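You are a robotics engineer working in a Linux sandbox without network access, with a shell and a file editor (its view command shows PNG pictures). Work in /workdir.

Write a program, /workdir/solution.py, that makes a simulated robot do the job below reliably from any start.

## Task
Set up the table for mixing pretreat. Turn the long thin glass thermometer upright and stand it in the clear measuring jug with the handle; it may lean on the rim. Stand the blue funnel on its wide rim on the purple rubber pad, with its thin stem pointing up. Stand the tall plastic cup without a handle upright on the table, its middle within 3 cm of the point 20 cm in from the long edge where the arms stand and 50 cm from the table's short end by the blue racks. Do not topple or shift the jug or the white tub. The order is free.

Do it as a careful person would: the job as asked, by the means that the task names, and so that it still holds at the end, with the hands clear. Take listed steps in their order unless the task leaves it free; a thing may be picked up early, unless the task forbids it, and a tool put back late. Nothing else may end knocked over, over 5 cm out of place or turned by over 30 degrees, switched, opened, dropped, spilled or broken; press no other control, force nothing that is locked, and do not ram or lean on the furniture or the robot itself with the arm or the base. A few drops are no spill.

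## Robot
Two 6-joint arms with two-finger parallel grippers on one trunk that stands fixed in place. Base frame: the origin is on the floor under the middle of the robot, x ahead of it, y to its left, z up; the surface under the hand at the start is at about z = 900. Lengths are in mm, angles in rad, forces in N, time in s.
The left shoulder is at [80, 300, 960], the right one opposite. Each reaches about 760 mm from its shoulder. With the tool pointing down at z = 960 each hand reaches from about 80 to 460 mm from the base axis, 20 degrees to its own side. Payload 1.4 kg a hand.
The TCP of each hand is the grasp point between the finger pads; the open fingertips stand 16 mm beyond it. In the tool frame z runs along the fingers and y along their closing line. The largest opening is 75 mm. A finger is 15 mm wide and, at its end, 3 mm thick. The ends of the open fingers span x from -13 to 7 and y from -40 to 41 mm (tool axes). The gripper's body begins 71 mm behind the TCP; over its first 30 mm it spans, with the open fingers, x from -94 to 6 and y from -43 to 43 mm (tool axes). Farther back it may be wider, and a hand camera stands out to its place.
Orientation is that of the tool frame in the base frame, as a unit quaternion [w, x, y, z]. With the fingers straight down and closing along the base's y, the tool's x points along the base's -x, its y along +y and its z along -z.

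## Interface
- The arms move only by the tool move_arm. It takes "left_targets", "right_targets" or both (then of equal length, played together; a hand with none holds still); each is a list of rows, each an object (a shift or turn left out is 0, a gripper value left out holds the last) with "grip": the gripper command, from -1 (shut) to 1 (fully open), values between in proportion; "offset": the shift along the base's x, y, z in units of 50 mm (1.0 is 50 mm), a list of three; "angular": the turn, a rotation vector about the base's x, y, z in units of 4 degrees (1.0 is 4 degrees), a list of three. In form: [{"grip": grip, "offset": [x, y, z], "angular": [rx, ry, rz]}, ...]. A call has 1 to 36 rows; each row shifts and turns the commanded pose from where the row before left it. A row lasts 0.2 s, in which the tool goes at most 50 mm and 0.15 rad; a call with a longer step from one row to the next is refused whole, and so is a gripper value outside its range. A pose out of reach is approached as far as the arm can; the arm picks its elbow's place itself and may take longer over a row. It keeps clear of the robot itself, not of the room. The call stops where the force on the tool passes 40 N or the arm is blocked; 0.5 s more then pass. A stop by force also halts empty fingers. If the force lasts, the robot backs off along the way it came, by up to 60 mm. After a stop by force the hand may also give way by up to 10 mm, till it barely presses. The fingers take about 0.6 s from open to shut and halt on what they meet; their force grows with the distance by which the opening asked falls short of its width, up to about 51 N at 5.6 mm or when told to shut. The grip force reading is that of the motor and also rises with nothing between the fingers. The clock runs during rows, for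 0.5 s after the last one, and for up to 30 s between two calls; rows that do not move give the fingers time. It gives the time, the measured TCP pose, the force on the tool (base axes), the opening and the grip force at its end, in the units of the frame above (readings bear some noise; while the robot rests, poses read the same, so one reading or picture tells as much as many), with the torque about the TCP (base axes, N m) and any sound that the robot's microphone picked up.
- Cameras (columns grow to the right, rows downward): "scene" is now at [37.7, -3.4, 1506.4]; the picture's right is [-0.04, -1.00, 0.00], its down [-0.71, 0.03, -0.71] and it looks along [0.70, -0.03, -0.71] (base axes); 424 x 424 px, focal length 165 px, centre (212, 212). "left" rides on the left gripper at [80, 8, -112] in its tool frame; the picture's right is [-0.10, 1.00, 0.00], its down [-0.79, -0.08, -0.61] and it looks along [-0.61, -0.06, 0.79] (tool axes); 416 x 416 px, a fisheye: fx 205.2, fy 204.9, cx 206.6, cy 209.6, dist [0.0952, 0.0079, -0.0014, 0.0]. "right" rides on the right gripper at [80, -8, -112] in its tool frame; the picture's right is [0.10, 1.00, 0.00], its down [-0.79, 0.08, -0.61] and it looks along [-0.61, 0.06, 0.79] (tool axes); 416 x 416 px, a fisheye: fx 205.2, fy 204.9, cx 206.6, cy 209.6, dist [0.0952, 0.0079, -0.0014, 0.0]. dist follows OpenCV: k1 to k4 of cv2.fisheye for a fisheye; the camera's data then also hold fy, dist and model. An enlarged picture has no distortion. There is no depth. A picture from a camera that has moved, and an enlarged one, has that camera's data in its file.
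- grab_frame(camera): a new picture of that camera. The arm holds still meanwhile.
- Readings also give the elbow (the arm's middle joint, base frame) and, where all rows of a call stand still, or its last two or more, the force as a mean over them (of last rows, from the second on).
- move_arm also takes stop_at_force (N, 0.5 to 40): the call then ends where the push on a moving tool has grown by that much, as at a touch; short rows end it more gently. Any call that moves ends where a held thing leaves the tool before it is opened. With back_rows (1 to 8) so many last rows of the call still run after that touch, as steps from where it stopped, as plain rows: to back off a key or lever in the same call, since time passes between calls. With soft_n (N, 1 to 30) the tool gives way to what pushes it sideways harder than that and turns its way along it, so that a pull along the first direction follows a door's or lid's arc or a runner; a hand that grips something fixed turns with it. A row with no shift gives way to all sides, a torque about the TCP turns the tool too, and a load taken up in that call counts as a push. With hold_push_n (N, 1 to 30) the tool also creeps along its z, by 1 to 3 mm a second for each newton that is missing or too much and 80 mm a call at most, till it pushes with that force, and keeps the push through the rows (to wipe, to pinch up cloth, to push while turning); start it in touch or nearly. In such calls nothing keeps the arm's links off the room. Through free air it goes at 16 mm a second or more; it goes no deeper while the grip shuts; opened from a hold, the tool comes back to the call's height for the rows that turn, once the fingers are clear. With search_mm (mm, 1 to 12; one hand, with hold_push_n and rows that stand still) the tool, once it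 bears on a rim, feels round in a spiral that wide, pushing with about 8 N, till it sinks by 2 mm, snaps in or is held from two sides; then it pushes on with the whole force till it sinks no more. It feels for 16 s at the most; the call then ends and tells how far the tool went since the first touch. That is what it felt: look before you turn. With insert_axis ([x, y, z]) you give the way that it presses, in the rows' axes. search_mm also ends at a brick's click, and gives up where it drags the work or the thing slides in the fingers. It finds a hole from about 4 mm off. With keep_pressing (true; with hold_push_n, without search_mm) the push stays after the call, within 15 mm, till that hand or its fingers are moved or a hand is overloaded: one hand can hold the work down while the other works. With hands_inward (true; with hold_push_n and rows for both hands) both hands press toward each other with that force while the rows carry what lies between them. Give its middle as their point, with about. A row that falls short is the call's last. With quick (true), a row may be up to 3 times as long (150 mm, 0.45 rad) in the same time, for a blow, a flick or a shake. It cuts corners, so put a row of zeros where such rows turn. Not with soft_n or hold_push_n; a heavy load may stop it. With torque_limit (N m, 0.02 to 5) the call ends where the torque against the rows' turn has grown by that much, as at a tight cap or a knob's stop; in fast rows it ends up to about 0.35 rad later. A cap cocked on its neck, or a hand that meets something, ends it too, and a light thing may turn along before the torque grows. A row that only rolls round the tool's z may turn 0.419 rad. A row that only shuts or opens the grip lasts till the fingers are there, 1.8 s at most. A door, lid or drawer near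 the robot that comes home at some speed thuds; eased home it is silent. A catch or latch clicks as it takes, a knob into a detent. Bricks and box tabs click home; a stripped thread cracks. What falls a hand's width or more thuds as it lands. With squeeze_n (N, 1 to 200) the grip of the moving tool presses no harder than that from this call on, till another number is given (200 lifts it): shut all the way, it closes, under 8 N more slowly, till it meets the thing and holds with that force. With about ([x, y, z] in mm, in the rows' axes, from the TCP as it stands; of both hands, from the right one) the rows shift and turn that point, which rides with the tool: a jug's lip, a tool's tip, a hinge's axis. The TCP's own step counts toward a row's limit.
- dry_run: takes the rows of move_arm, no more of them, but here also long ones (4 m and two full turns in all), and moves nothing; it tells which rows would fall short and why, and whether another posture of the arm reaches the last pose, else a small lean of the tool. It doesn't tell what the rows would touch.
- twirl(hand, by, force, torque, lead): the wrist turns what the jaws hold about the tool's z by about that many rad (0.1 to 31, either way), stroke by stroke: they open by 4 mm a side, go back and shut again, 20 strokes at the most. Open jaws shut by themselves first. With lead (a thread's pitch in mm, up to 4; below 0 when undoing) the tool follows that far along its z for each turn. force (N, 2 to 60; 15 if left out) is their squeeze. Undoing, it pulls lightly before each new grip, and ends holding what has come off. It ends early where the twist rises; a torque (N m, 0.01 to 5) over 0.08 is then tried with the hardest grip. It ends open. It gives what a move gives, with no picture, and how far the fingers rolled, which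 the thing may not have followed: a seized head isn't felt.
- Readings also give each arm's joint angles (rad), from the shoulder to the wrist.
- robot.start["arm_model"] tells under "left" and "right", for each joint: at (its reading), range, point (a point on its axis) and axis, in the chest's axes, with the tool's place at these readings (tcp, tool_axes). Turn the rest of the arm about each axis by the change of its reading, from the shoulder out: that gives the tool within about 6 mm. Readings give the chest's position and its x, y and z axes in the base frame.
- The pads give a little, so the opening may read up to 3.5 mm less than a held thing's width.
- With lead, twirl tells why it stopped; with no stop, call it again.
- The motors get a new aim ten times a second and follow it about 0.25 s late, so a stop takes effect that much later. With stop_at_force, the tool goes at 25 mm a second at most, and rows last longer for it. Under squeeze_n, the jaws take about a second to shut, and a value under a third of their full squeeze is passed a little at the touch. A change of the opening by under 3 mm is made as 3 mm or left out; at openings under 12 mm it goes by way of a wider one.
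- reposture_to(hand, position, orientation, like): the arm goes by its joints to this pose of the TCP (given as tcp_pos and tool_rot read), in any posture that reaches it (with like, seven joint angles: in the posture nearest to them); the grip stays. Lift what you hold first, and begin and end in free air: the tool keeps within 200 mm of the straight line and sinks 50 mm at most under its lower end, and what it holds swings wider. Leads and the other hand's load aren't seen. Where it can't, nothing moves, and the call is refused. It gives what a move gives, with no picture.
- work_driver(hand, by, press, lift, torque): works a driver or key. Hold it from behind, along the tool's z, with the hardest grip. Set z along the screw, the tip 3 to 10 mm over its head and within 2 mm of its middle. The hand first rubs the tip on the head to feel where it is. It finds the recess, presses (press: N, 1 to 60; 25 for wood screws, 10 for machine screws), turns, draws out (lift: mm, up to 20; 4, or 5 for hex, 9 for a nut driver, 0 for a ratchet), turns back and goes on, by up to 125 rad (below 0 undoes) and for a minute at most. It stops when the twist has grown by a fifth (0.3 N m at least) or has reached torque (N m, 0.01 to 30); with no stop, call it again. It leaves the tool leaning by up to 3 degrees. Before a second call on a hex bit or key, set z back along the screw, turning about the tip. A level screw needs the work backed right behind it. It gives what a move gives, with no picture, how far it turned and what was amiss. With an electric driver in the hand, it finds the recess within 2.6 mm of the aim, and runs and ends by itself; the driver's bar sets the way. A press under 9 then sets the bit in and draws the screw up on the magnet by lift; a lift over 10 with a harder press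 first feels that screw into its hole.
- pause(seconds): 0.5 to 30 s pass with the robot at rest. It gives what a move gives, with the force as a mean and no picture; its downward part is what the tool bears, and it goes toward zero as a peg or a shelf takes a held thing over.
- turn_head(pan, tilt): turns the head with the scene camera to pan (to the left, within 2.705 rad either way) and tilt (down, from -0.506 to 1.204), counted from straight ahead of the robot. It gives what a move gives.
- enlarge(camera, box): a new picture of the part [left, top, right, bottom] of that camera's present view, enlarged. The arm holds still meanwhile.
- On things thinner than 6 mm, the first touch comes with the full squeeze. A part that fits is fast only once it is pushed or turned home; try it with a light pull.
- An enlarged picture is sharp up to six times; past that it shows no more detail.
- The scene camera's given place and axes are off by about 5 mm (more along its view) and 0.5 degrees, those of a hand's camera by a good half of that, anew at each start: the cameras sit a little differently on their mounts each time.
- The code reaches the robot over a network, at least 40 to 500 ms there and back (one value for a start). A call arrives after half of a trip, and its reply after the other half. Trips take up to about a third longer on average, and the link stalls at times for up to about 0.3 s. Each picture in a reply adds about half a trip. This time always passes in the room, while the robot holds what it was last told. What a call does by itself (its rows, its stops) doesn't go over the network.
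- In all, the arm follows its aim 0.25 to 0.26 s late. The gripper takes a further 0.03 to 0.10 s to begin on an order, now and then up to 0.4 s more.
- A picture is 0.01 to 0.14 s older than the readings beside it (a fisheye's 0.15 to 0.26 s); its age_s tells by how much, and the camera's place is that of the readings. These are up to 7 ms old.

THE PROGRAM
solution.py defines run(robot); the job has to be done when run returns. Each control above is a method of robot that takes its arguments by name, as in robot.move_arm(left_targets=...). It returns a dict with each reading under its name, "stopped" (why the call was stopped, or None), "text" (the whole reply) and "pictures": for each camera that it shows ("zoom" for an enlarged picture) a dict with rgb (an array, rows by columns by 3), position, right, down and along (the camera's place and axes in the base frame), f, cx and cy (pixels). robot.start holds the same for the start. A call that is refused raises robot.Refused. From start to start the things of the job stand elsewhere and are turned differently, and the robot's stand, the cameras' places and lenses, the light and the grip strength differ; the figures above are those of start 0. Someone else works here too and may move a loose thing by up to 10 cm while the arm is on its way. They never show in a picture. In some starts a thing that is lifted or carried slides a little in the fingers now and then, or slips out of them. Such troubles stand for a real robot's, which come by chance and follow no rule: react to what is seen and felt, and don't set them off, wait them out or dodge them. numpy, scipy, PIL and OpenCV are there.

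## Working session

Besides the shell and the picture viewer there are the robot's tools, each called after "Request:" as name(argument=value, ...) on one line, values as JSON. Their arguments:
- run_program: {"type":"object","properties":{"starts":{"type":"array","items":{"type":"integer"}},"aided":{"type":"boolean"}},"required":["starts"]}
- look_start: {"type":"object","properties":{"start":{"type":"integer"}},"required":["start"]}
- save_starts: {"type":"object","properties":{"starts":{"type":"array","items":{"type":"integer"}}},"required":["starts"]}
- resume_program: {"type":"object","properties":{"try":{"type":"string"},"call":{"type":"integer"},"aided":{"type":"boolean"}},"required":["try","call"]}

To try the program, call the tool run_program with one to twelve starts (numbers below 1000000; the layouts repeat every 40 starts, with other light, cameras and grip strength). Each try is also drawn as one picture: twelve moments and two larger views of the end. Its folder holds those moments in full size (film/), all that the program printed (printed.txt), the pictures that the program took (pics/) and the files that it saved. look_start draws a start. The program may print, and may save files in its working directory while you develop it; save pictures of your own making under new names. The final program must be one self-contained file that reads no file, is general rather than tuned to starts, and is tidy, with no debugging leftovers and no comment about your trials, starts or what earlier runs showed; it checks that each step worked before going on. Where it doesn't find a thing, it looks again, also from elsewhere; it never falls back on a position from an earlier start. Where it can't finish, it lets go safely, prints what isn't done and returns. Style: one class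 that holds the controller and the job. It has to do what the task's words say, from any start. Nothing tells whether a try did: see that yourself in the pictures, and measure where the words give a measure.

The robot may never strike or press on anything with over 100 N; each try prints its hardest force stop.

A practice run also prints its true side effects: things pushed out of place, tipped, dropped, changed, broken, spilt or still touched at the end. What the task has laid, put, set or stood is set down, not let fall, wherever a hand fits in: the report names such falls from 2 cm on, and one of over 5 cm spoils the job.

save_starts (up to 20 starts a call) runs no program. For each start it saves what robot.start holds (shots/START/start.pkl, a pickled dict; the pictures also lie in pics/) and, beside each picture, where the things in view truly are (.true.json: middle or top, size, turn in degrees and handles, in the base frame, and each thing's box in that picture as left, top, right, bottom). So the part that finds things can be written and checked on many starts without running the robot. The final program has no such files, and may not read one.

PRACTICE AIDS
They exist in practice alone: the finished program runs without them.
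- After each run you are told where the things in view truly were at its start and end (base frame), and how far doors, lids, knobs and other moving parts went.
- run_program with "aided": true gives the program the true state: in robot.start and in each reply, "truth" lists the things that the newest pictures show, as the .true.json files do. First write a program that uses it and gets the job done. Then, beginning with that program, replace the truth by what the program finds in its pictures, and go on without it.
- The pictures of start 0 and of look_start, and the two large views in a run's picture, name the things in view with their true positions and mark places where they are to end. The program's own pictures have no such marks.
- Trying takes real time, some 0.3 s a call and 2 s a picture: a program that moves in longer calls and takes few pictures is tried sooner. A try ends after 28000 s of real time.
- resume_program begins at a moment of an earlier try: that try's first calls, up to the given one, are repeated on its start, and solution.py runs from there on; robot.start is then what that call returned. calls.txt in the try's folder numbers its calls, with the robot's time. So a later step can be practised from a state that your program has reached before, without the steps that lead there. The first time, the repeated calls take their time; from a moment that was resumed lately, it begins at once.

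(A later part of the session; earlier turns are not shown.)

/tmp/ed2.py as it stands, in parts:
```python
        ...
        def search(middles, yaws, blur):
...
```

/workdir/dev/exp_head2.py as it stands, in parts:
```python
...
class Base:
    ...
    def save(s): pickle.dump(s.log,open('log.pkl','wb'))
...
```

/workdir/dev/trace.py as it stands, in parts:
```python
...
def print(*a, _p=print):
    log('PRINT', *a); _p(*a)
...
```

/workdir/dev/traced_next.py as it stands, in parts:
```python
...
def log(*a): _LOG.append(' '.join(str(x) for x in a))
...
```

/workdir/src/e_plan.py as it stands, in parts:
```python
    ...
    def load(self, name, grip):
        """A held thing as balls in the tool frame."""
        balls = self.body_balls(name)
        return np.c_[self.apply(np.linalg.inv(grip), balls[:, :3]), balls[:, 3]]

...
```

```bash
cd /workdir && cat src/f_move.py; grep -n "def " src/e_plan.py
```

```text
    # ------------------------------------------------------------------ moving

    def read_pose(self, hand):
        w, x, y, z = self.reading[hand + '_tool_rot']
        pose = self.shift(self.reading[hand + '_tcp_pos'])
        pose[:3, :3] = Rotation.from_quat([x, y, z, w]).as_matrix()
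        return pose

    def read_joints(self, hand):
        a, mirror = self.reading[hand + '_joint angles'], -SIDE[hand]
        return np.array([mirror * a[0], a[1], a[3], a[4], mirror * (a[5] - np.pi / 2), mirror * a[6]])

    def true_joints(self, hand):
        return self.read_joints(hand) + self.play[hand]

    def true_pose(self, hand):
        return self.tool_pose(hand, self.true_joints(hand))

    @staticmethod
    def steps(poses):
        """The shifts and the turns (rotation vectors) from each pose to the next."""
        turns = Rotation.from_matrix(poses[1:, :3, :3] @ np.swapaxes(poses[:-1, :3, :3], 1, 2))
        return np.diff(poses[:, :3, 3], axis=0), turns.as_rotvec()

    def between(self, a, b, share):
        """The pose that lies this share of the way from a to b."""
        (offset,), (twist,) = self.steps(np.array([a, b]))
        pose = self.shift(a[:3, 3] + share * offset)
        pose[:3, :3] = Rotation.from_rotvec(share * twist).as_matrix() @ a[:3, :3]
        return pose

    def send(self, hand, rows, **options):
        self.reading = self.robot.move_arm(**{hand + '_targets': rows}, **options)
        if self.reading['stopped'] or 'out of reach' in self.reading['text']:
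            self.aim[hand] = self.read_pose(hand)
            raise self.Trouble(f"the {hand} arm stopped: {self.reading['stopped'] or 'out of reach'}")

    def command(self, hand, poses, pace):
        """Leads the commanded pose through these poses, with a soft start and end, at that share of the top speed."""
        poses = np.array([self.aim[hand], *poses])
        offsets, twists = self.steps(poses)
        lengths = np.maximum(np.linalg.norm(offsets, axis=1) / 50, np.linalg.norm(twists, axis=1) / 0.15) + 1e-9
        marks = np.append(0, lengths.cumsum())
        count = int(1.35 * marks[-1] / pace) + 1
        times = np.linspace(0, 1, count + 1)
        progress = times - 0.33 * np.sin(2 * np.pi * times) / (2 * np.pi)
        at = np.interp(marks[-1] * progress, marks, np.arange(len(poses)))
        legs = np.minimum(at.astype(int), len(poses) - 2)
        stops = np.array([self.between(poses[k], poses[k + 1], t - k) for k, t in zip(legs, at)])
        rows = [{'offset': (offset / 50).tolist(), 'angular': (np.degrees(twist) / 4).tolist()}
                for offset, twist in zip(*self.steps(stops))]
        self.aim[hand] = poses[-1]
        for first in range(0, count, 36):
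            self.send(hand, rows[first:first + 36])

    def follow(self, hand, path, pace):
        """Moves along a path of true joint angles, leading the joints by a part of what friction holds them back."""
        if path is None:
            raise self.Trouble(f'no clear way for the {hand} arm')
        lead, aims = np.zeros(6), []
        for before, q in zip(path, path[1:]):
            lead = np.clip(lead + q - before, -0.6 * JOINT_FRICTION, 0.6 * JOINT_FRICTION)
            aims.append(np.clip(q - self.play[hand] + lead, JOINT_LOW - 0.02, JOINT_HIGH + 0.02))
        self.command(hand, self.tool_pose(hand, np.array(aims)), pace)

    def reachable(self, hand, pose):
        return not np.isnan(self.joints_for(hand, pose)[0])

    def attainable(self, hand, pose):
        """The pose or, where it lies just beyond the arm, one close by that the arm gets to."""
        for back in (0, 3, -3, 6, -6, 10, -10, 15, -15):
            if self.reachable(hand, self.drawn_back(hand, pose, 0, back)):
                return self.drawn_back(hand, pose, 0, back)
        raise self.Trouble(f'a pose is beyond the {hand} arm')

    def slide(self, hand, pose, pace=0.25):
        """Moves the tool straight to a true pose nearby."""
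        start, pose = self.true_pose(hand), self.attainable(hand, pose)
        path = self.joints_for(hand, np.array([self.between(start, pose, share) for share in np.linspace(0.1, 1, 10)]))
        self.follow(hand, np.vstack([self.true_joints(hand), path[~np.isnan(path[:, 0])]]), pace)

    def settle(self, hand, pose, tolerance=2.0, tries=4):
        """Moves to a true pose nearby, and nudges each joint that friction leaves short of it."""
        pose = self.attainable(hand, pose)
        self.slide(hand, pose)
        wanted = self.joints_for(hand, pose)
        for _ in range(tries):
            if np.linalg.norm((self.true_pose(hand) - pose)[:3, 3]) < tolerance:
                break
            short = wanted - self.true_joints(hand)
            short -= FLEX * short[2] * np.clip(2.5 - 2.5 * wanted[2], 0, 1)
            aim = np.nan_to_num(self.joints_for(hand, self.aim[hand]) - self.read_joints(hand))
            way = np.sign(short) * (np.abs(short) > 0.0012)
            lead = np.where(way != 0, short + way * np.maximum(aim * way, 0.6 * JOINT_FRICTION), aim)
            aims = np.clip(self.read_joints(hand) + lead, JOINT_LOW - 0.02, JOINT_HIGH + 0.02)
            self.command(hand, [self.tool_pose(hand, aims)], 0.25)

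    def open_to(self, hand, opening):
        self.send(hand, [{'grip': 2 * opening / MAX_OPENING - 1}, {}], squeeze_n=200)

    def shut(self, hand, force):
        self.send(hand, [{'grip': -1}] + [{}] * 6, squeeze_n=force)

    def width(self, hand):
        return self.reading[hand + '_width']

    def fix_aim(self, hand):
        """Commands the pose that the hand is at outright, so that the commanded pose is known again."""
        pose = self.tool_pose(hand, self.read_joints(hand))
        x, y, z, w = Rotation.from_matrix(pose[:3, :3]).as_quat()
        self.reading = self.robot.reposture_to(hand=hand, position=pose[:3, 3].tolist(), orientation=[w, x, y, z])
        self.aim[hand] = pose

    def empty_path(self, hand, end):
        """Joint angles that take the empty hand from where it is to that posture, or None."""
        return self.free_path(hand, self.true_joints(hand), end, self.obstacles(self.scene), self.width(hand))

    def go_home(self, hand):
        """Takes the empty hand up and out of the way."""
        path = self.empty_path(hand, self.home(hand))
        if path is None:
            q = self.true_joints(hand)
            back = self.joints_for(hand, self.drawn_back(hand, self.true_pose(hand), 50, 50))
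            path = self.through([q, q if np.isnan(back[0]) else back, np.append(q[0], HOME[1:]), self.home(hand)], 0.04)
        self.follow(hand, path, 0.9)
        self.fix_aim(hand)

    def wake(self):
        """Folds both arms back from the table and swings them out of the scene camera's view."""
        for hand in SIDE:
            self.open_to(hand, 20)
            pose = self.read_pose(hand)
            if pose[2, 3] < 1000:
                self.command(hand, [self.drawn_back(hand, pose, 10, 45)], 0.6)
            start = self.read_joints(hand)
            shapes = [np.array([start[0], *shape, 0, 0]) for shape in (*FOLDED, HOME[1:4])]
            self.follow(hand, self.through([start, *shapes, self.home(hand)], 0.04), 0.9)
            self.fix_aim(hand)

4:    def facing(self, tilt):
8:    def cup_grips(self):
18:    def funnel_grips(self):
25:    def rod_grips(self):
35:    def swung(self, grip, angle):
39:    def frames_at(self, name, place):
49:    def frames_in_jug(self, jug):
55:    def approach(self, name, hand, pose, grip):
63:    def lifted(self, name, hand, pose):
66:    def key_poses(self, name, hand, frames, grips, in_jug):
74:    def effort(self, hand, q, cylinders, opening):
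84:    def rate(self, name, hand, frames, grips, cylinders, in_jug=False):
101:    def room_for(self, name, place, scene, *skip):
108:    def destination(self, name, scene):
119:    def stopovers(self, name, scene):
134:    def brink(self, name, place):
140:    def stands(name, place):
145:    def askew(name, place):
150:    def origin(place):
153:    def site(self, name, place, scene):
160:    def transfers(self, name, source, target, place):
170:    def load(self, name, grip):
175:    def carry_path(self, transfer, scene):
185:    def toll(self, transfer, scene):
205:    def route(self, name, scene, target, place):
231:    def best_order(self, names, scene, known):
247:    def next_transfer(self, names):
271:    def descents(self, hand, grip, swing):
290:    def sweep_poses(self, name, hand, side, slant, overlap):
300:    def best_sweep(self, name, hand, sides):
315:    def far_ones(self, names, margin):
320:    def next_sweep(self, names):
329:    def rakes(self, name, hand):
351:    def rate_rakes(self, name, hand, grips):
359:    def next_rake(self, names):
```

```bash
cd /workdir && sed -n 1,62p src/e_plan.py; sed -n 168,204p src/e_plan.py; sed -n 268,290p src/e_plan.py; grep -n "def low_path" -A40 src/d_kin.py; python3 - <<'E'
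import json,numpy as np
d='runs/093_start6198/pics/'
def ray(n,u,v):
    c=json.load(open(d+n+'.json')); r=np.array(c['along'])+np.array(c['right'])*(u-c['cx'])/c['f']+np.array(c['down'])*(v-c['cy'])/c['f']
    return np.array(c['position']),r/np.linalg.norm(r)
k=424/480
e,rb=ray('143_zoom',245*k,189*k)
e,rc=ray('145_zoom',398*k,65*k)
e,rj=ray('143_zoom',248*k,268*k)
print('jug foot',e+rj*(900-e[2])/rj[2])
for tc in range(600,720,20):
    c=e+rc*tc
    b=(c-e)@rb; disc=b*b-((c-e)@(c-e)-273**2)
    if disc>0:
        print(np.round(c),[np.round(e+rb*(b+s*np.sqrt(disc))) for s in(1,-1)])
E
```

```text
    # ------------------------------------------------------------------ grips
    # A grip is the tool's pose in the thing's own frame; each comes with a cost that is low for a sure one.

    def facing(self, tilt):
        """The tool pointing along x and down by that many degrees, closing sideways, its camera underneath."""
        return self.turn(1, np.radians(90.0 + tilt))

    def cup_grips(self):
        """The cup is wider than the jaws open, so it is pinched by its wall, one finger inside the rim."""
        for side, tilt in itertools.product((1, -1), (15, 18, 22, 26, 32, 40, 50, 60, 70)):
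            slope = np.tan(np.radians(tilt))
            depth = min(17.0, 30 * slope)
            corner = [(depth / slope - min(depth * slope, 13)) / 2, 0, -depth]
            wall = self.shift([0, side * 47.3, 140]) @ self.turn(0, -side * np.radians(5))
            pose = wall @ self.shift(corner) @ self.facing(tilt) @ self.shift([-6.5, 0, -16])
            yield pose, (17 - depth) ** 2 / 8 + abs(tilt - 45) / 60

    def funnel_grips(self):
        """The funnel is taken by its stem."""
        for tilt, short in itertools.product((0, 4, 8, 14, 22, 32, 45, 60, 75), (2, 9)):
            height = 106 + max(0, 10 - tilt)
            pose = self.shift([0, 0, height]) @ self.facing(tilt) @ self.shift([0, 0, -short])
            yield pose, abs(tilt - 30) / 30 + (short / 4) ** 2

    def rod_grips(self):
        """The thermometer is taken from above, with the fingertips down on the table."""
        choices = (45, 90, 150, 205, 230, 255), (40, 50, 62, 75, 90, 103), (-8, 0, 8), (0, np.pi)
        for at, tilt, lean, flip in itertools.product(*choices):
            sine, cosine = np.sin(np.radians(tilt)), np.cos(np.radians(tilt))
            beyond = 16 - (ROD_RADIUS - 0.5 - 6.5 * abs(cosine)) / sine
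            pose = (self.shift([at, 0, 0]) @ self.turn(0, np.radians(lean)) @ self.turn(2, flip)
                    @ self.facing(tilt) @ self.shift([0, 0, -beyond]))
            yield pose, ((tilt - 90) / 25) ** 2 + abs(lean) / 6 + ((at - 190) / 75) ** 2

    def swung(self, grip, angle):
        """The grip once the thermometer's bulb has swung that far away from the hand, about the jaws' closing line."""
        return grip @ self.shift([0, 0, 12]) @ self.turn(1, np.sign(grip[1, 1]) * angle) @ self.shift([0, 0, -12])

    def frames_at(self, name, place):
        """The frames that a thing can be given at a place on the table; a turned thing can face any way."""
        if not isinstance(place, tuple):
            return self.shift(place) @ self.turn(2, np.radians(np.arange(-120.0, 121.0, 5.0)))
        yaw, tilt = np.arctan2(place[1][1], place[1][0]), np.arccos(place[1][2])
        frame = self.shift(place[0]) @ self.turn(2, yaw)
        if name == 'rod':
            return frame[None]
        return frame @ self.turn(1, tilt) @ self.turn(2, np.radians(np.arange(0.0, 360.0, 7.5)) - yaw)

    def frames_in_jug(self, jug):
        """The frames of the thermometer standing in the jug, leaning a little toward the nearest part of the rim."""
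        toward, spin = (a.ravel() for a in np.meshgrid(np.arange(8) * np.pi / 4, np.arange(24) * np.pi / 12))
        return (self.shift(jug + JUG_FLOOR * UP) @ self.turn(2, toward) @ self.shift([ROD_OFF_MIDDLE, 0, 0])
                @ self.turn(1, ROD_LEAN - np.pi / 2) @ self.turn(0, spin))

    def approach(self, name, hand, pose, grip):
        """Where the open hand waits before it takes a thing at that pose, and where it goes after letting go."""
        if name == 'cup':
            return pose @ self.shift(28 * grip[..., 2, :3] - 14 * UP)
        if name == 'funnel':
            return self.shift(6 * UP) @ pose @ self.shift([0, 0, -42])
        return self.drawn_back(hand, pose, 40, 10)

        return sorted((t for t in options if np.isfinite(t['cost'])), key=lambda t: t['cost'])

    def load(self, name, grip):
        """A held thing as balls in the tool frame."""
        balls = self.body_balls(name)
        return np.c_[self.apply(np.linalg.inv(grip), balls[:, :3]), balls[:, 3]]

    def carry_path(self, transfer, scene):
        """Joint angles from the lifted thing to above its new place, or None."""
        name, hand, grip = transfer['name'], transfer['hand'], transfer['grip']
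        start = self.key_poses(name, hand, transfer['from'], grip, False)[2]
        end = self.key_poses(name, hand, transfer['to'], grip, self.stands(name, transfer['place']))[2]
        cylinders, load = self.obstacles(scene, name), self.load(name, grip)
        if name == 'rod' or self.askew(name, scene[name]):
            return self.low_path(hand, self.joints_for(hand, start), self.joints_for(hand, end), cylinders, load)
        return self.level_path(hand, start, end, cylinders, load)

    def toll(self, transfer, scene):
        """What the ways to, with and from the thing add to a transfer's cost; inf where one of them is blocked.

        A transfer with no place is a rake, whose way is sought once the thermometer is in the hand.
        """
        name, hand, grip = transfer['name'], transfer['hand'], transfer['grip']
        if transfer['place'] is None:
            return 0.0
        in_jug = self.stands(name, transfer['place'])
        after = {**scene, name: transfer['place']}
        for frame, things, standing in ((transfer['from'], scene, False), (transfer['to'], after, in_jug)):
            waiting = self.joints_for(hand, self.key_poses(name, hand, frame, grip, standing)[1])
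            if self.free_path(hand, self.home(hand), waiting, self.obstacles(things), OPENING[name]) is None:
                return np.inf
        path = self.carry_path(transfer, scene)
        if path is None:
            return np.inf
        rise = 0.0 if in_jug else np.ptp(self.tool_pose(hand, path)[:, 2, 3])
        return rise / 40 + (name == 'cup') * (rise / 25) ** 2

                    break
        return min(options, key=lambda option: option[0])[1]

    def descents(self, hand, grip, swing):
        """Ways to lay down a thermometer that has swung in the fingers: its frame, its last grip and the joint angles.

        It comes down aslant on its bulb, so that the table turns it back in the fingers.
        """
        cylinders, balls, shares = self.obstacles(self.scene, 'rod'), self.body_balls('rod'), np.linspace(1, 0, 7)
        ways = self.turn(2, np.arange(24) * np.pi / 12) @ self.shift([-200, 0, ROD_RADIUS])
        frames = np.concatenate(self.shift(self.grid(40, 40))[:, None] @ ways)
        centres = self.apply(frames, balls[:, :3])
        rooms = np.minimum(self.gaps(centres, balls[:, 3], cylinders), self.edge_gap(centres).min(1))
        frames, rooms, options = frames[rooms > 15], rooms[rooms > 15], []
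        for slope, rest in itertools.product(np.radians((10, 25, 45)), np.radians((0, 15))):
            grips = self.swung(grip, rest + shares * (swing - rest))
            poses = frames @ (self.shift(np.outer(35 * shares, UP)) @ self.turn(1, -slope * shares) @ grips)[:, None]
            q = self.joints_for(hand, np.concatenate([poses, self.approach('rod', hand, poses[-1:], grip)]))
            costs = self.effort(hand, q, cylinders, OPENING['rod']) + np.maximum(60 - rooms, 0) / 15
            options += [(costs[k], frames[k], grips[-1], q[:-1, k]) for k in costs.argsort()[:2] if costs[k] < np.inf]
        return [option[1:] for option in sorted(options, key=lambda option: option[0])]

    def sweep_poses(self, name, hand, side, slant, overlap):
180:    def low_path(self, hand, start, end, cylinders, load):
181-        """Joint angles from start to end that keep the load low and well over the table, in case it slips; or None."""
182-        def risk(q):
183-            middle = self.apply(self.tool_pose(hand, q), load[:, :3]).mean(-2)
184-            height = middle[..., 2] - TABLE_Z
185-            overhang = np.maximum(80 + height / 2 - self.edge_gap(middle), 0)
186-            tight = np.maximum(55 - self.clearance(hand, q, cylinders, 10, load), 0)
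187-            return 0.3 + (height / 100) ** 2 + (overhang / 30) ** 2 + (tight / 8) ** 2 + self.strain(q).sum(-1)
188-
189-        def toil(bends):
190-            """The path's squared steps, weighed by their risk, and how that sum changes with each bend."""
191-            q = guess + tents @ bends.reshape(-1, 6)
192-            risks, moves = risk(q + 1e-4 * np.eye(7, 6, -1)[:, None]), np.diff(q, axis=0) * JOINT_SWAY
193-            weights, squares = risks[0, 1:] + risks[0, :-1], (moves ** 2).sum(1)
194-            slopes = ((risks[1:] - risks[0]).T[1:-1] / 1e-4 * (squares[1:] + squares[:-1])[:, None]
195-                      - 2 * JOINT_SWAY * np.diff(weights[:, None] * moves, axis=0))
196-            return weights @ squares, (tents[1:-1].T @ slopes).ravel()
197-
198-        if np.isnan([start, end]).any():
199-            return None
200-        plain = self.free_path(hand, start, end, cylinders, 10, load)
201-        guess = self.through([start, end], 0.04) if plain is None else plain
202-        tents = np.maximum(1 - np.abs(np.linspace(0, 12, len(guess))[:, None] - np.arange(1, 12)), 0)
203-        fit = minimize(toil, np.zeros(6 * tents.shape[1]), jac=True, method='L-BFGS-B', options={'maxiter': 100})
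204-        low, high = JOINT_LOW + self.play[hand], JOINT_HIGH + self.play[hand]
205-        bent = self.through(np.clip(guess + tents @ fit.x.reshape(-1, 6), low, high), 0.04)
206-        return self.clearest(hand, [path for path in (bent, plain) if path is not None], cylinders, 10, load)
207-
208-    def level_path(self, hand, start, end, cylinders, load):
209-        """Joint angles between two poses that differ by a turn about the vertical: as low and short as is clear."""
210-        a, b = start[:3, 3], end[:3, 3]
211-        turned = end[:3, :3] @ start[:3, :3].T
212-        twist = np.arctan2(turned[1, 0], turned[0, 0]) - self.bearing(hand, b) + self.bearing(hand, a)
213-        roll = self.joints_for(hand, start)[5] - self.joints_for(hand, end)[5]
214-        twist = (twist - roll + np.pi) % (2 * np.pi) - np.pi + roll
215-
216-        def path(up, via):
217-            level = max(a[2], b[2]) + up
218-            over_a, over_b = (self.drawn_back(hand, pose, level - pose[2, 3], 0.5 * (level - pose[2, 3]))[:3, 3]
219-                              for pose in (start, end))
220-            middle = [] if via is None else [(*via[:2], level, twist / 2)]
jug foot [ 667.14061328 -392.01403584  900.        ]
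[ 542. -274. 1333.] [array([ 583., -310., 1066.]), array([ 302., -151., 1291.])]
[ 559. -283. 1327.] [array([ 593., -315., 1058.]), array([ 320., -161., 1277.])]
[ 576. -292. 1322.] [array([ 601., -320., 1051.]), array([ 339., -171., 1262.])]
[ 593. -301. 1316.] [array([ 610., -325., 1044.]), array([ 357., -182., 1247.])]
[ 610. -311. 1310.] [array([ 618., -329., 1038.]), array([ 376., -192., 1232.])]
[ 626. -320. 1304.] [array([ 626., -334., 1032.]), array([ 396., -203., 1216.])]
```

```bash
cd /workdir && sed -n 62,100p src/e_plan.py; sed -n 150,168p src/e_plan.py; cat dev/trace.py | head -80; ls runs | wc -l; grep -l "sight_held_rod\|held rod" runs/*/printed.txt | wc -l
```

```text
    def lifted(self, name, hand, pose):
        return self.drawn_back(hand, pose, CARRY_LIFT[name], 0.4 * CARRY_LIFT[name])

    def key_poses(self, name, hand, frames, grips, in_jug):
        """The tool at a thing, with the fingers withdrawn from it, and with the thing lifted."""
        at = frames @ grips
        if in_jug:
            inward = -ROD_OFF_MIDDLE * self.unit(frames[..., :3, 0] * [1, 1, 0])
            return at, at @ self.shift([0, 0, -85]), self.shift(inward + OVER_JUG * UP) @ at
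        return at, self.approach(name, hand, at, grips), self.lifted(name, hand, at)

    def effort(self, hand, q, cylinders, opening):
        """The cost of each series of postures (q by step, series and joint); inf where the arm lacks reach or room."""
        costs, reached = np.full(q.shape[1], np.inf), ~np.isnan(q).any((0, 2))
        q = q[:, reached]
        gap = self.clearance(hand, q, cylinders, opening).min(0)
        strain = self.strain(q).max(0).sum(-1)
        twist = np.maximum(0.8 - q[0, :, 2], 0) + q[0, :, 4] ** 2 + 0.1 * q[0, :, 5] ** 2
        costs[reached] = np.where(gap > 6, (np.maximum(30 - gap, 0) / 12) ** 2 + strain + twist, np.inf)
        return costs

    def rate(self, name, hand, frames, grips, cylinders, in_jug=False):
        """For each grip, the cost of using it in the best of the frames (inf if in none), and that frame."""
        costs, poses = np.full((len(grips), len(frames)), np.inf), frames @ grips[:, None]
        usable = ~np.isnan(self.joints_for(hand, poses)[..., 0])
        if name == 'rod' and not in_jug:        # it may overhang, but the fingertips need the table under them
            usable &= self.edge_gap((poses @ self.shift([0, 0, 16]))[..., :3, 3]) > 4
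        if name == 'cup':                       # no finger fits under one that lies
            usable &= poses[..., 2, 3] > TABLE_Z + 40
        g, f = np.nonzero(usable)
        q = np.stack([self.joints_for(hand, pose) for pose in self.key_poses(name, hand, frames[f], grips[g], in_jug)])
        costs[g, f] = self.effort(hand, q, cylinders, OPENING[name])
        return costs.min(1), frames[costs.argmin(1)]

    # ------------------------------------------------------------------ planning
    # A transfer names a thing, a hand, a grip, the thing's frames 'from' and 'to', and its new place.
    # A place is a foot on the table; for the thermometer, the pad and what is askew it is a point and a direction.

    def origin(place):
        return place[0] if isinstance(place, tuple) else place

    def site(self, name, place, scene):
        """The rating of every grip of either hand on a thing at that place."""
        in_jug = self.stands(name, place)
        frames = self.frames_in_jug(place[0]) if in_jug else self.frames_at(name, place)
        cylinders = self.obstacles(scene, name)
        return {hand: self.rate(name, hand, frames, self.grips[name], cylinders, in_jug) for hand in SIDE}

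    def transfers(self, name, source, target, place):
        """The cheapest transfer of each hand between two rated sites."""
        options = []
        for hand in SIDE:
            costs = source[hand][0] + target[hand][0] + self.grip_costs[name] + self.mistrust[name, hand]
            k = costs.argmin()
            options.append({'cost': costs[k], 'name': name, 'hand': hand, 'number': k, 'grip': self.grips[name][k],
                            'from': source[hand][1][k], 'to': target[hand][1][k], 'place': place})
        return sorted((t for t in options if np.isfinite(t['cost'])), key=lambda t: t['cost'])


import pickle, copy, time as _time
_STATES = []
np.set_printoptions(precision=1, suppress=True, linewidth=200)
_LOG = []; _VIEWS = []
def log(*a): _LOG.append(' '.join(str(x) for x in a))
class Spy:
    def __init__(s, r): s._r = r; s.n = 0; s.truth = {}
    def __getattr__(s, k):
        v = getattr(s._r, k)
        if k in ('start', 'Refused'): return v
        def f(**kw):
            s.n += 1; o = v(**kw)
            if o.get('truth'): s.truth.update({t['name']: t for t in o['truth']})
            return o
        return f
NAMES = {'cup': 'plastic cup', 'funnel': 'funnel', 'rod': 'lab thermometer', 'jug': 'measuring jug', 'pad': 'rubber pad'}
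_JOINTS = []
class Traced(PretreatTable):
    fits = []
    def command(s, h, poses, pace):
        q0 = s.read_joints(h); super().command(h, poses, pace); p = s.play[h]; s.play[h] = 0 * p; _JOINTS.append((s.robot.n, h, q0, s.joints_for(h, s.aim[h]), s.read_joints(h), s.reading[h + '_contact_force'], s.width(h))); s.play[h] = p
    def tr(s, n):
        t = s.robot.truth.get(NAMES[n]); return '' if t is None else 'TRUE %s y%s t%s z%s' % (t['centre'], t.get('yaw'), t.get('tilt'), t.get('foot_top_z'))
    def L(s, *a): log('#%d %.0fs' % (s.robot.n, s.reading['clock']), *a)
    def survey(s):
        super().survey(); s.L('SURVEY', {k: (v if isinstance(v, np.ndarray) else np.hstack([v[0], 100 * v[1]])).round().astype(int).tolist() for k, v in s.scene.items()}, [n for n in TASKS if s.is_done(n)])
    def make(s, t):
        g = t['grip']; s.L('MAKE', t['name'], t['hand'], 'cost %.1f tilt %.0f' % (t['cost'], np.degrees(np.arcsin(-g[2, 2]))), g[:3, 3], 'to', np.hstack(t['place'])); super().make(t)
    def draw_nearer(s, t):
        s.L('SWEEP', t['name'], t['hand'], t['side'], 'worth %.0f' % (t['worth'] / 70), 'D %.0f' % np.hypot(*(s.scene[t['name']] - s.mount(t['hand']))[:2])); super().draw_nearer(t)
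    def view_from(s, h, b):
        v = super().view_from(h, b); s.L('  gauge', h, np.degrees(s.play[h]), (np.array(s.fit[1]) * 100).round()); return v
    def revise(s, t):
        a = t['number']; super().revise(t); s.L('  REVISE', a, t['number'], 'cost %.1f' % t['cost'])
    def best_fit(s, view, outlines, starts, model, *a):
        x, m = super().best_fit(view, outlines, starts, model, *a); s.fit = x, m; s.fits.append((x, m))
        _VIEWS.append((s.robot.n, (view['rgb'] - 12).clip(0, 255).astype(np.uint8), view['hidden'], np.vstack([s.project(v, p) for v, p, _ in model(x, x)]))); return x, m
    def fit_marks(s, view, marks, spread, *a):
        x, lee, m = super().fit_marks(view, marks, spread, *a); s.fit = x, m; s.seen = m
        if view['dist'] is None: _VIEWS.append((s.robot.n, (view['rgb'] - 12).clip(0, 255).astype(np.uint8), view['hidden'], s.project(view, np.vstack([marks(x), marks(0 * x)]))))
        return x, lee, m
    def sight_turned(s, h, n, d):
        a = s.true_pose(h); r = super().sight_turned(h, n, d); x, m = s.fit
        s.L('  sight', np.degrees(s.strayed(h, x[:6])), x[6:], (np.array(m) * 100).round(), 'tcp moves', (s.tool_pose(h, s.read_joints(h) + s.strayed(h, x[:6])) - a)[:3, 3], s.tr(n)); return r
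    def sight_rod(s, h, d):
        a = s.true_pose(h); r = super().sight_rod(h, d); x, m = s.fit
        p = s.play[h] if r is None else r[0]; s.L('  sight', np.degrees(p), 'NONE' if r is None else (r[1][0] - s.scene['rod'][0])[:2], s.seen, (np.array(m) * 100).round(), 'tcp moves', (s.tool_pose(h, s.read_joints(h) + p) - a)[:3, 3], s.tr('rod')); return r
    def sight_held(s, h, n, g):
        s.fits = []; r = super().sight_held(h, n, g); f = s.true_pose(h) @ np.linalg.inv(g if r is None else r)
        s.L('  held', *[np.r_[x[:3], np.degrees(x[3:]), 100 * m[0]].round().astype(int) for x, m in s.fits], r is not None, 'foot', f[:3, 3], 'tilt %.0f' % np.degrees(np.arccos(f[2, 2])), 'w', s.width(h), s.tr(n)); return r
    def sight_again(s, n, h):
        a = s.scene[n]; r = super().sight_again(n, h); s.L('  %s at' % n, s.scene[n][:2], s.scene[n][:2] - a[:2], s.tr(n)); return r
    def sight_swing(s, h, g):
        r = super().sight_swing(h, g); s.L('  swing %.0f' % np.degrees(r), s.tr('rod')); return r
    def lay_swung(s, t):
        s.L('  LAY SWUNG'); r = super().lay_swung(t); s.L('  laid', r); return r
    def rake(s, t):
        s.L('  RAKE', t['raked']); super().rake(t); s.L('  raked to', s.scene[t['raked']])
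    def sight_held_rod(s, h, g, j):
        r = super().sight_held_rod(h, g, j); x, m = s.fit; f = s.true_pose(h) @ np.linalg.inv(r[0])
        s.L('  rod', x[:3], np.degrees(x[3:]), r[1], 'end-jug', f[:3, 3] - s.scene['jug'], 'way', f[:2, 0] * 100, 'mid', f[:3, 3] + 150 * f[:3, 0], s.tr('rod')[:27]); return r
    def settle(s, h, p, *a):
        n = s.robot.n; super().settle(h, p, *a); s.L('    settle', p[:3, 3], 'err', (s.true_pose(h) - p)[:3, 3], 'calls', s.robot.n - n, )
    def touch_down(s, h, p):
        n = s.robot.n; r = super().touch_down(h, p); s.L('    touch', r, p[:3, 3], 'err', (s.true_pose(h) - p)[:3, 3], 'calls', s.robot.n - n); return r
    def shut(s, h, f):
        super().shut(h, f); s.L('  shut w', s.width(h), s.reading[h + '_gripper_force'])
    def hand_view(s, h):
        v = super().hand_view(h); _STATES.append((s.robot.n, h, dict(v, rgb=v['rgb'].astype(np.float16)), copy.deepcopy({k: getattr(s, k) for k in ('scene', 'play', 'corner', 'inward')}), {k: x for k, x in s.reading.items() if k != 'pictures'})); return v
    def recover(s, t):
        s.L('RECOVER', s.reading['stopped'], [l for l in s.reading['text'].split('\n') if 'reach' in l]); super().recover(t)
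def print(*a, _p=print):
    log('PRINT', *a); _p(*a)
def run(robot, job=None):
    try: (job or Traced.run)(Traced(Spy(robot)))
    finally:
        open('log.txt', 'w').write('\n'.join(_LOG) + '\n'); pickle.dump(_VIEWS, open('views.pkl', 'wb')); pickle.dump(_JOINTS, open('joints.pkl', 'wb')); pickle.dump(_STATES, open('states.pkl', 'wb'))
513
0
```

```bash
cd /workdir && grep -h "Moving the rod" runs/0[7-9]*/printed.txt | cut -c1-110 | sed 's/[0-9.-]\+/N/g' | sort | uniq -c | sort -rn | head -30; ls -d runs/0[7-9]* | wc -l; sed -n 100,180p src/d_kin.py
```

```text
     25 Moving the rod: the right hand does not see the rod where it was
      7 Moving the rod: the right arm stopped: stopped in row N (right hand): the held thing left the tool; the comman
      5 Moving the rod: the right arm stopped: stopped in row N (right hand): the held thing left the tool; the comma
      2 Moving the rod: the thermometer has swung round in the fingers
      2 Moving the rod: the left hand does not see the rod where it was
      1 Moving the rod: the left arm stopped: stopped in row N (left hand): the held thing left the tool; the commande
166
                         for radius, top in ENVELOPE[name]])

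    def obstacles(self, scene, *skip):
        """The trunk, the press and a scene's things as cylinders; what doesn't show counts where it last was."""
        press = self.on_table(0, WORK_LENGTH + 9000)
        places = {**self.last_seen, **scene}
        things = [self.cylinders_of(name, place) for name, place in places.items() if name not in skip]
        return np.vstack([(0, 0, 70, 0, 1600), (*press[:2], 9000, 0, PRESS_TOP), *things])

    @staticmethod
    def body_balls(name):
        """A thing of the job as balls (x, y, z, radius) in its own frame."""
        if name == 'rod':
            return np.array([(x, 0, 0, 6) for x in np.linspace(5, ROD_LENGTH - 5, 15)])
        around = np.linspace(0, 2 * np.pi, 10, endpoint=False)
        rings = {'cup': [(28, 8, 8), (20, 60, 22), (24, 118, 25)], 'funnel': [(68, 8, 8), (30, 20, 18)]}[name]
        return np.array([(r * np.cos(a), r * np.sin(a), z, size) for r, z, size in rings for a in around])

    @staticmethod
    def gaps(centres, radii, cylinders):
        """The least distance of each set of balls from the cylinders; below zero where they overlap."""
        beside = np.hypot(centres[..., :1] - cylinders[:, 0], centres[..., 1:2] - cylinders[:, 1]) - cylinders[:, 2]
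        beyond = np.maximum(cylinders[:, 3] - centres[..., 2:], centres[..., 2:] - cylinders[:, 4])
        distance = np.hypot(np.maximum(beside, 0), np.maximum(beyond, 0)) + np.minimum(np.maximum(beside, beyond), 0)
        return (distance.min(-1) - radii).min(-1)

    def clearance(self, hand, q, cylinders, opening, load=None):
        """The least gap that arm, hand and load (balls in the tool frame) leave to the things and the table."""
        elbow, forearm, wrist, tool = self.links(hand, q)
        fingers = FINGER_BALLS + [0, opening / 2, 0, 0]
        balls = np.vstack([fingers, fingers * [1, -1, 1, 1], HAND_BALLS] + ([] if load is None else [load]))
        arm = [elbow + (forearm - elbow) * k for k in (0, 0.25, 0.5, 0.75, 1)] + [(forearm + wrist) / 2]
        centres = np.concatenate([self.apply(tool, balls[:, :3]), np.stack(arm, -3)[..., :3, 3]], -2)
        radii = np.append(balls[:, 3], [ARM_RADIUS] * len(arm))
        over_table = centres[..., 2] - radii - TABLE_Z + 5
        over_table[..., [0, 1, len(fingers), len(fingers) + 1]] += 30
        over_table[..., 2 * len(fingers) + len(HAND_BALLS):len(balls)] += 15
        return np.minimum(self.gaps(centres, radii, cylinders), over_table.min(-1))

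    def clearest(self, hand, paths, cylinders, opening, load=None):
        """The first of these paths (arrays of joint angles) that keeps well clear, else the best clear one, or None."""
        best, best_gap = None, -8.0
        for path in paths:
            if not np.isnan(path).any():
                gaps = self.clearance(hand, path, cylinders, opening, load)
                moves = np.diff(self.tool_pose(hand, path)[:, :3, 3], axis=0)
                travel = np.append(0, np.linalg.norm(moves, axis=1).cumsum())
                needed = np.minimum(np.minimum(gaps[0] + 0.1 * travel, gaps[-1] + 0.1 * (travel[-1] - travel)) - 4, 22)
                if (gaps >= needed).all():
                    return path
                if gaps.min() > 4 and (gaps - needed).min() > best_gap:
                    best, best_gap = path, (gaps - needed).min()
        return best

    @staticmethod
    def through(stops, step):
        """Points at most about one step apart on the straight lines through the stops."""
        legs = [np.linspace(a, b, int(np.nan_to_num(np.abs((b - a) / step).max())) + 2)[1:]
                for a, b in zip(stops, stops[1:])]
        return np.vstack([stops[0], *legs])

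    def free_path(self, hand, start, end, cylinders, opening, load=None):
        """Joint angles from start to end, by way of higher poses where the direct way isn't clear."""
        def escapes(q):
            pose = self.tool_pose(hand, q)
            ways = [self.joints_for(hand, self.drawn_back(hand, pose, up, back))
                    for up, back in ((50, 20), (100, 50), (30, 90), (170, 90), (100, 0))]
            return [[]] + [[way] for way in ways if not np.isnan(way[0])]

        def length(stops):
            return (np.abs(np.diff(stops, axis=0)) * JOINT_SWAY).sum() + 0.2 * len(stops)

        high = [np.array([base, *shape, *wrist]) for base in (start[0], end[0], start[0] + 0.5, start[0] - 0.5)
                for shape in (HOME[1:4], LOOKOUT, (0.3, 0.6, 1.2), (0.2, 0.9, 0.6))
                for wrist in (start[4:], end[4:])]
        middles = [[]] + [[q] for q in high] + [[q, np.append(end[0], q[1:])] for q in high[:8]]
        options = [[start, *a, *b, *c, end] for a, b, c in itertools.product(escapes(start), middles, escapes(end))]
        options.sort(key=length)
        return self.clearest(hand, (self.through(stops, 0.04) for stops in options), cylinders, opening, load)

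    def low_path(self, hand, start, end, cylinders, load):
```

```bash
cd /workdir && python3 - <<'E'
import glob,re,numpy as np
rows=[]
for f in sorted(glob.glob('runs/*/log.txt')):
    L=open(f).read().split('\n'); at=None
    for i,l in enumerate(L):
        if 'MAKE rod' in l:
            m=re.search(r'tilt -?\d+ \[\s*([-\d.]+)',l); at=float(m.group(1)) if m else None
        if ' jug at' in l and i+1<len(L) and 'end-jug' in L[i+1]:
            l2=L[i+1]
            v=[np.array(x.split(),float) for x in re.findall(r'\[([-\d.\s]+)\]',l2)]
            e=re.search(r'end-jug \[([-\d.\s]+)\]',l2); e=np.array(e.group(1).split(),float)
            rows.append((f.split('/')[1],at,*v[0],*v[1],*e))
print(len(rows))
z=np.array([r[-1] for r in rows]); print(np.percentile(z,[0,1,5,25,50,75,95,100]))
for r in sorted(rows,key=lambda r:r[-1])[:14]: print(r)
print(np.unique([round(r[1]/25)*25 for r in rows if r[1]],return_counts=True))
E
grep -l "swung round" runs/*/printed.txt; grep -B2 -A3 "swing [1-9]" runs/*/log.txt | cut -c1-220 | head -70
```

```text
158
[165.9   166.585 171.835 178.4   182.35  186.875 192.615 203.7  ]
('030_start39', 201.6, np.float64(-14.8), np.float64(-13.8), np.float64(0.7), np.float64(-0.0), np.float64(-0.4), np.float64(-6.6), np.float64(-5.4), np.float64(165.9))
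('066_start0', 226.6, np.float64(-27.7), np.float64(-1.0), np.float64(6.4), np.float64(-12.3), np.float64(-1.9), np.float64(40.0), np.float64(7.7), np.float64(166.3))
('029_start39', 226.6, np.float64(-11.2), np.float64(-11.9), np.float64(0.2), np.float64(0.1), np.float64(-0.1), np.float64(-6.9), np.float64(-4.8), np.float64(166.8))
('017_start10', 205.0, np.float64(-14.4), np.float64(8.4), np.float64(-0.0), np.float64(0.6), np.float64(-0.0), np.float64(2.2), np.float64(10.8), np.float64(169.8))
('065_start0', 226.6, np.float64(-18.6), np.float64(-1.8), np.float64(4.8), np.float64(-7.8), np.float64(-2.8), np.float64(25.2), np.float64(9.5), np.float64(170.3))
('017_start8', 226.6, np.float64(-13.3), np.float64(-0.9), np.float64(3.5), np.float64(-0.6), np.float64(-1.5), np.float64(6.2), np.float64(5.8), np.float64(170.5))
('027_start10', 232.9, np.float64(-9.4), np.float64(7.7), np.float64(-2.5), np.float64(0.7), np.float64(0.5), np.float64(-5.4), np.float64(8.1), np.float64(170.9))
('033_start68', 205.0, np.float64(-12.1), np.float64(6.7), np.float64(-0.9), np.float64(0.8), np.float64(-0.3), np.float64(-2.7), np.float64(8.4), np.float64(170.9))
('034_start41', 230.0, np.float64(-15.3), np.float64(10.8), np.float64(-2.9), np.float64(1.1), np.float64(1.0), np.float64(-2.6), np.float64(8.3), np.float64(172.0))
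('047_start2044', 205.0, np.float64(-18.6), np.float64(6.3), np.float64(0.8), np.float64(-2.8), np.float64(0.2), np.float64(12.0), np.float64(6.4), np.float64(172.2))
('034_start44', 205.0, np.float64(-12.6), np.float64(-2.8), np.float64(4.4), np.float64(1.0), np.float64(-0.1), np.float64(-10.3), np.float64(0.3), np.float64(173.0))
('050_start4024', 205.0, np.float64(-11.3), np.float64(6.2), np.float64(-0.8), np.float64(0.7), np.float64(1.6), np.float64(-1.5), np.float64(5.1), np.float64(173.7))
('036_start1232', 205.0, np.float64(-11.0), np.float64(2.7), np.float64(0.9), np.float64(-0.9), np.float64(-0.9), np.float64(3.1), np.float64(8.8), np.float64(173.8))
('047_start2039', 201.6, np.float64(-14.4), np.float64(-10.5), np.float64(-1.7), np.float64(-1.2), np.float64(-1.7), np.float64(4.7), np.float64(-4.7), np.float64(174.0))
(array([200, 225, 250]), array([79, 43, 36]))
runs/063_start6019/printed.txt
runs/065_start1/printed.txt
runs/066_start0/printed.txt
runs/066_start17/printed.txt
runs/066_start20/printed.txt
runs/066_start3/printed.txt
runs/069_start6050/printed.txt
runs/076_start6067/printed.txt
runs/093_start6198/printed.txt
runs/063_start6019/log.txt-#5 251s table [398.2 499.6 900. ] [398.2 499.6 900. ]
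runs/063_start6019/log.txt-#6 252s MAKE rod right cost 0.0 tilt 82 [205.    1.6  11.4] to [ 521.4 -256.5  900.     0.     0.     1. ]
runs/063_start6019/log.txt:#7 252s   swing 67 TRUE [568.0, -261.0, 1283.0] y-172.0 t108 z[1214.0, 1352.0]
runs/063_start6019/log.txt-PRINT Moving the rod: the thermometer has swung round in the fingers
runs/063_start6019/log.txt-#7 252s RECOVER None []
runs/063_start6019/log.txt-#7 252s   LAY SWUNG
--
runs/066_start0/log.txt-#93 217s   jug at [ 607.  -333.5] [-0.7  0.3] TRUE [621.0, -336.0, 972.0] y-3.0 t0 z[900.0, 1045.0]
runs/066_start0/log.txt-#94 217s   rod [-27.7  -1.    6.4] [-12.3  -1.9] ['yellow'] end-jug [ 40.    7.7 166.3] way [-28.7  -3. ] mid [ 604.  -330.3 1210. ] TRUE [646.0, -327.0, 1254.0
runs/066_start0/log.txt:#96 217s   swing 46 TRUE [646.0, -327.0, 1254.0] y-179.0 t138 z[1151.0, 1358.0]
runs/066_start0/log.txt-PRINT Moving the rod: the thermometer has swung round in the fingers
runs/066_start0/log.txt-#96 217s RECOVER None []
runs/066_start0/log.txt-#96 217s   LAY SWUNG
--
runs/066_start17/log.txt-#213 483s   jug at [ 700.4 -327.2] [-1.3  0.7] TRUE [693.0, -313.0, 972.0] y112.0 t0 z[900.0, 1045.0]
runs/066_start17/log.txt-#214 483s   rod [0. 0. 0.] [0. 0.] [] end-jug [  0.2  -3.9 185. ] way [-8.7  0.3] mid [ 687.6 -330.7 1234.4] TRUE [718.0, -330.0, 1247.0
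runs/066_start17/log.txt:#216 483s   swing 37 TRUE [718.0, -330.0, 1247.0] y173.0 t125 z[1120.0, 1373.0]
runs/066_start17/log.txt-PRINT Moving the rod: the thermometer has swung round in the fingers
runs/066_start17/log.txt-#216 483s RECOVER None []
runs/066_start17/log.txt-#216 483s   LAY SWUNG
--
runs/066_start20/log.txt-#69 138s   jug at [ 515.4 -445.3] [-0.3  0.3] TRUE [505.0, -457.0, 972.0] y-134.0 t0 z[900.0, 1045.0]
runs/066_start20/log.txt-#70 138s   rod [0. 0. 0.] [0. 0.] [] end-jug [ -0.7   2.5 178.6] way [-8.3 -0.6] mid [ 502.3 -443.8 1228.1] TRUE [532.0, -458.0, 1242.0
runs/066_start20/log.txt:#72 138s   swing 33 TRUE [532.0, -458.0, 1242.0] y160.0 t126 z[1116.0, 1367.0]
runs/066_start20/log.txt-PRINT Moving the rod: the thermometer has swung round in the fingers
runs/066_start20/log.txt-#72 138s RECOVER None []
runs/066_start20/log.txt-#72 138s   LAY SWUNG
--
runs/066_start3/log.txt-#67 156s   jug at [ 362. -219.] [ 0.1 -0. ] TRUE [374.0, -219.0, 972.0] y7.0 t0 z[900.0, 1045.0]
runs/066_start3/log.txt-#68 156s   rod [0. 0. 0.] [0. 0.] [] end-jug [  3.2   2.7 177.8] way [-6.5  5.2] mid [ 355.4 -208.5 1227.3] TRUE [364.0, -244.0, 1238.0
runs/066_start3/log.txt:#70 156s   swing 32 TRUE [364.0, -244.0, 1238.0] y124.0 t125 z[1112.0, 1364.0]
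runs/066_start3/log.txt-PRINT Moving the rod: the thermometer has swung round in the fingers
runs/066_start3/log.txt-#70 156s RECOVER None []
runs/066_start3/log.txt-#70 156s   LAY SWUNG
```

```bash
cd /workdir && ls runs/093_start6198/pics | grep png | awk -F_ '$1>=165' | tr '\n' ' '; python3 - <<'E'
from PIL import Image
import glob
d='runs/093_start6198/pics/'
fs=[d+'144_zoom.png']+[f for f in sorted(glob.glob(d+'*_zoom.png')) if 175<int(f[-12:-9])<200][:2]
print(fs)
W=Image.new('RGB',(3*424,424))
for i,f in enumerate(fs): W.paste(Image.open(f).convert('RGB'),(i*424,0))
W.save('dev/v6198b.png')
E
grep -h " jug at" runs/*/log.txt | python3 -c "
import sys,re,numpy as np
d=[np.hypot(*map(float,re.findall(r'\[([-\d.\s]+)\]',l)[1].split())) for l in sys.stdin]
print(len(d),np.sort(d)[-10:])"; ls dev | tr '\n' ' '
```

```text
166_right.png 170_right.png 174_right.png 180_zoom.png 181_zoom.png 188_zoom.png 204_zoom.png 205_zoom.png 206_zoom.png 207_zoom.png ['runs/093_start6198/pics/144_zoom.png', 'runs/093_start6198/pics/180_zoom.png', 'runs/093_start6198/pics/181_zoom.png']
158 [1.62788206 1.78044938 1.80277564 1.94164878 2.14709106 2.28254244
 2.43310501 2.90688837 3.48281495 8.02309167]
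all.py base.py build.sh exp_9.py exp_head.py exp_head2.py exp_stretch.py fit.py hook_carry.py hook_edge.py hook_far.py hook_knock.py hook_lay.py hook_resume.py hook_swing.py job.py job_old.py kin0.py lg.sh mont.py pl.sh reach.py s1.py s2.py sm.py stuck stuck.png sub.py t1.py t10.py t11.py t12.py t13.py t2.py t20.py t21.py t22.py t23.py t24.py t25.py t26.py t27.py t28.py t29.py t3.py t30.py t31.py t32.py t33.py t34.py t35.py t36.py t37.py t38.py t39.py t4.py t40.py t41.py t42.py t43.py t43_after.txt t43_before.txt t44.pkl t44.py t45.py t5.py t50.py t51.py t52.py t53.py t54.py t55.py t56.py t56_a.txt t56_b.txt t57.py t58.py t59.py t6.py t60.py t61.py t62.py t63.py t64.py t65.py t66.py t67.py t68.py t69.py t70.py t71.py t72.py t73.py t73_a.txt t74.py t75.py t76.pkl t76.py t77.py trace.py traced_048.py traced_next.py v.png v1.png v4017.png v5022.png v5022b.png v5024.png v6019.png v6019b.png v6050.png v6054.png v6142.png v6198.png v6198b.png var63.py vend.png views.py vis.py vmask.png vsw.png x_carry.py x_pinch.py x_rel.py x_roll.py 
```

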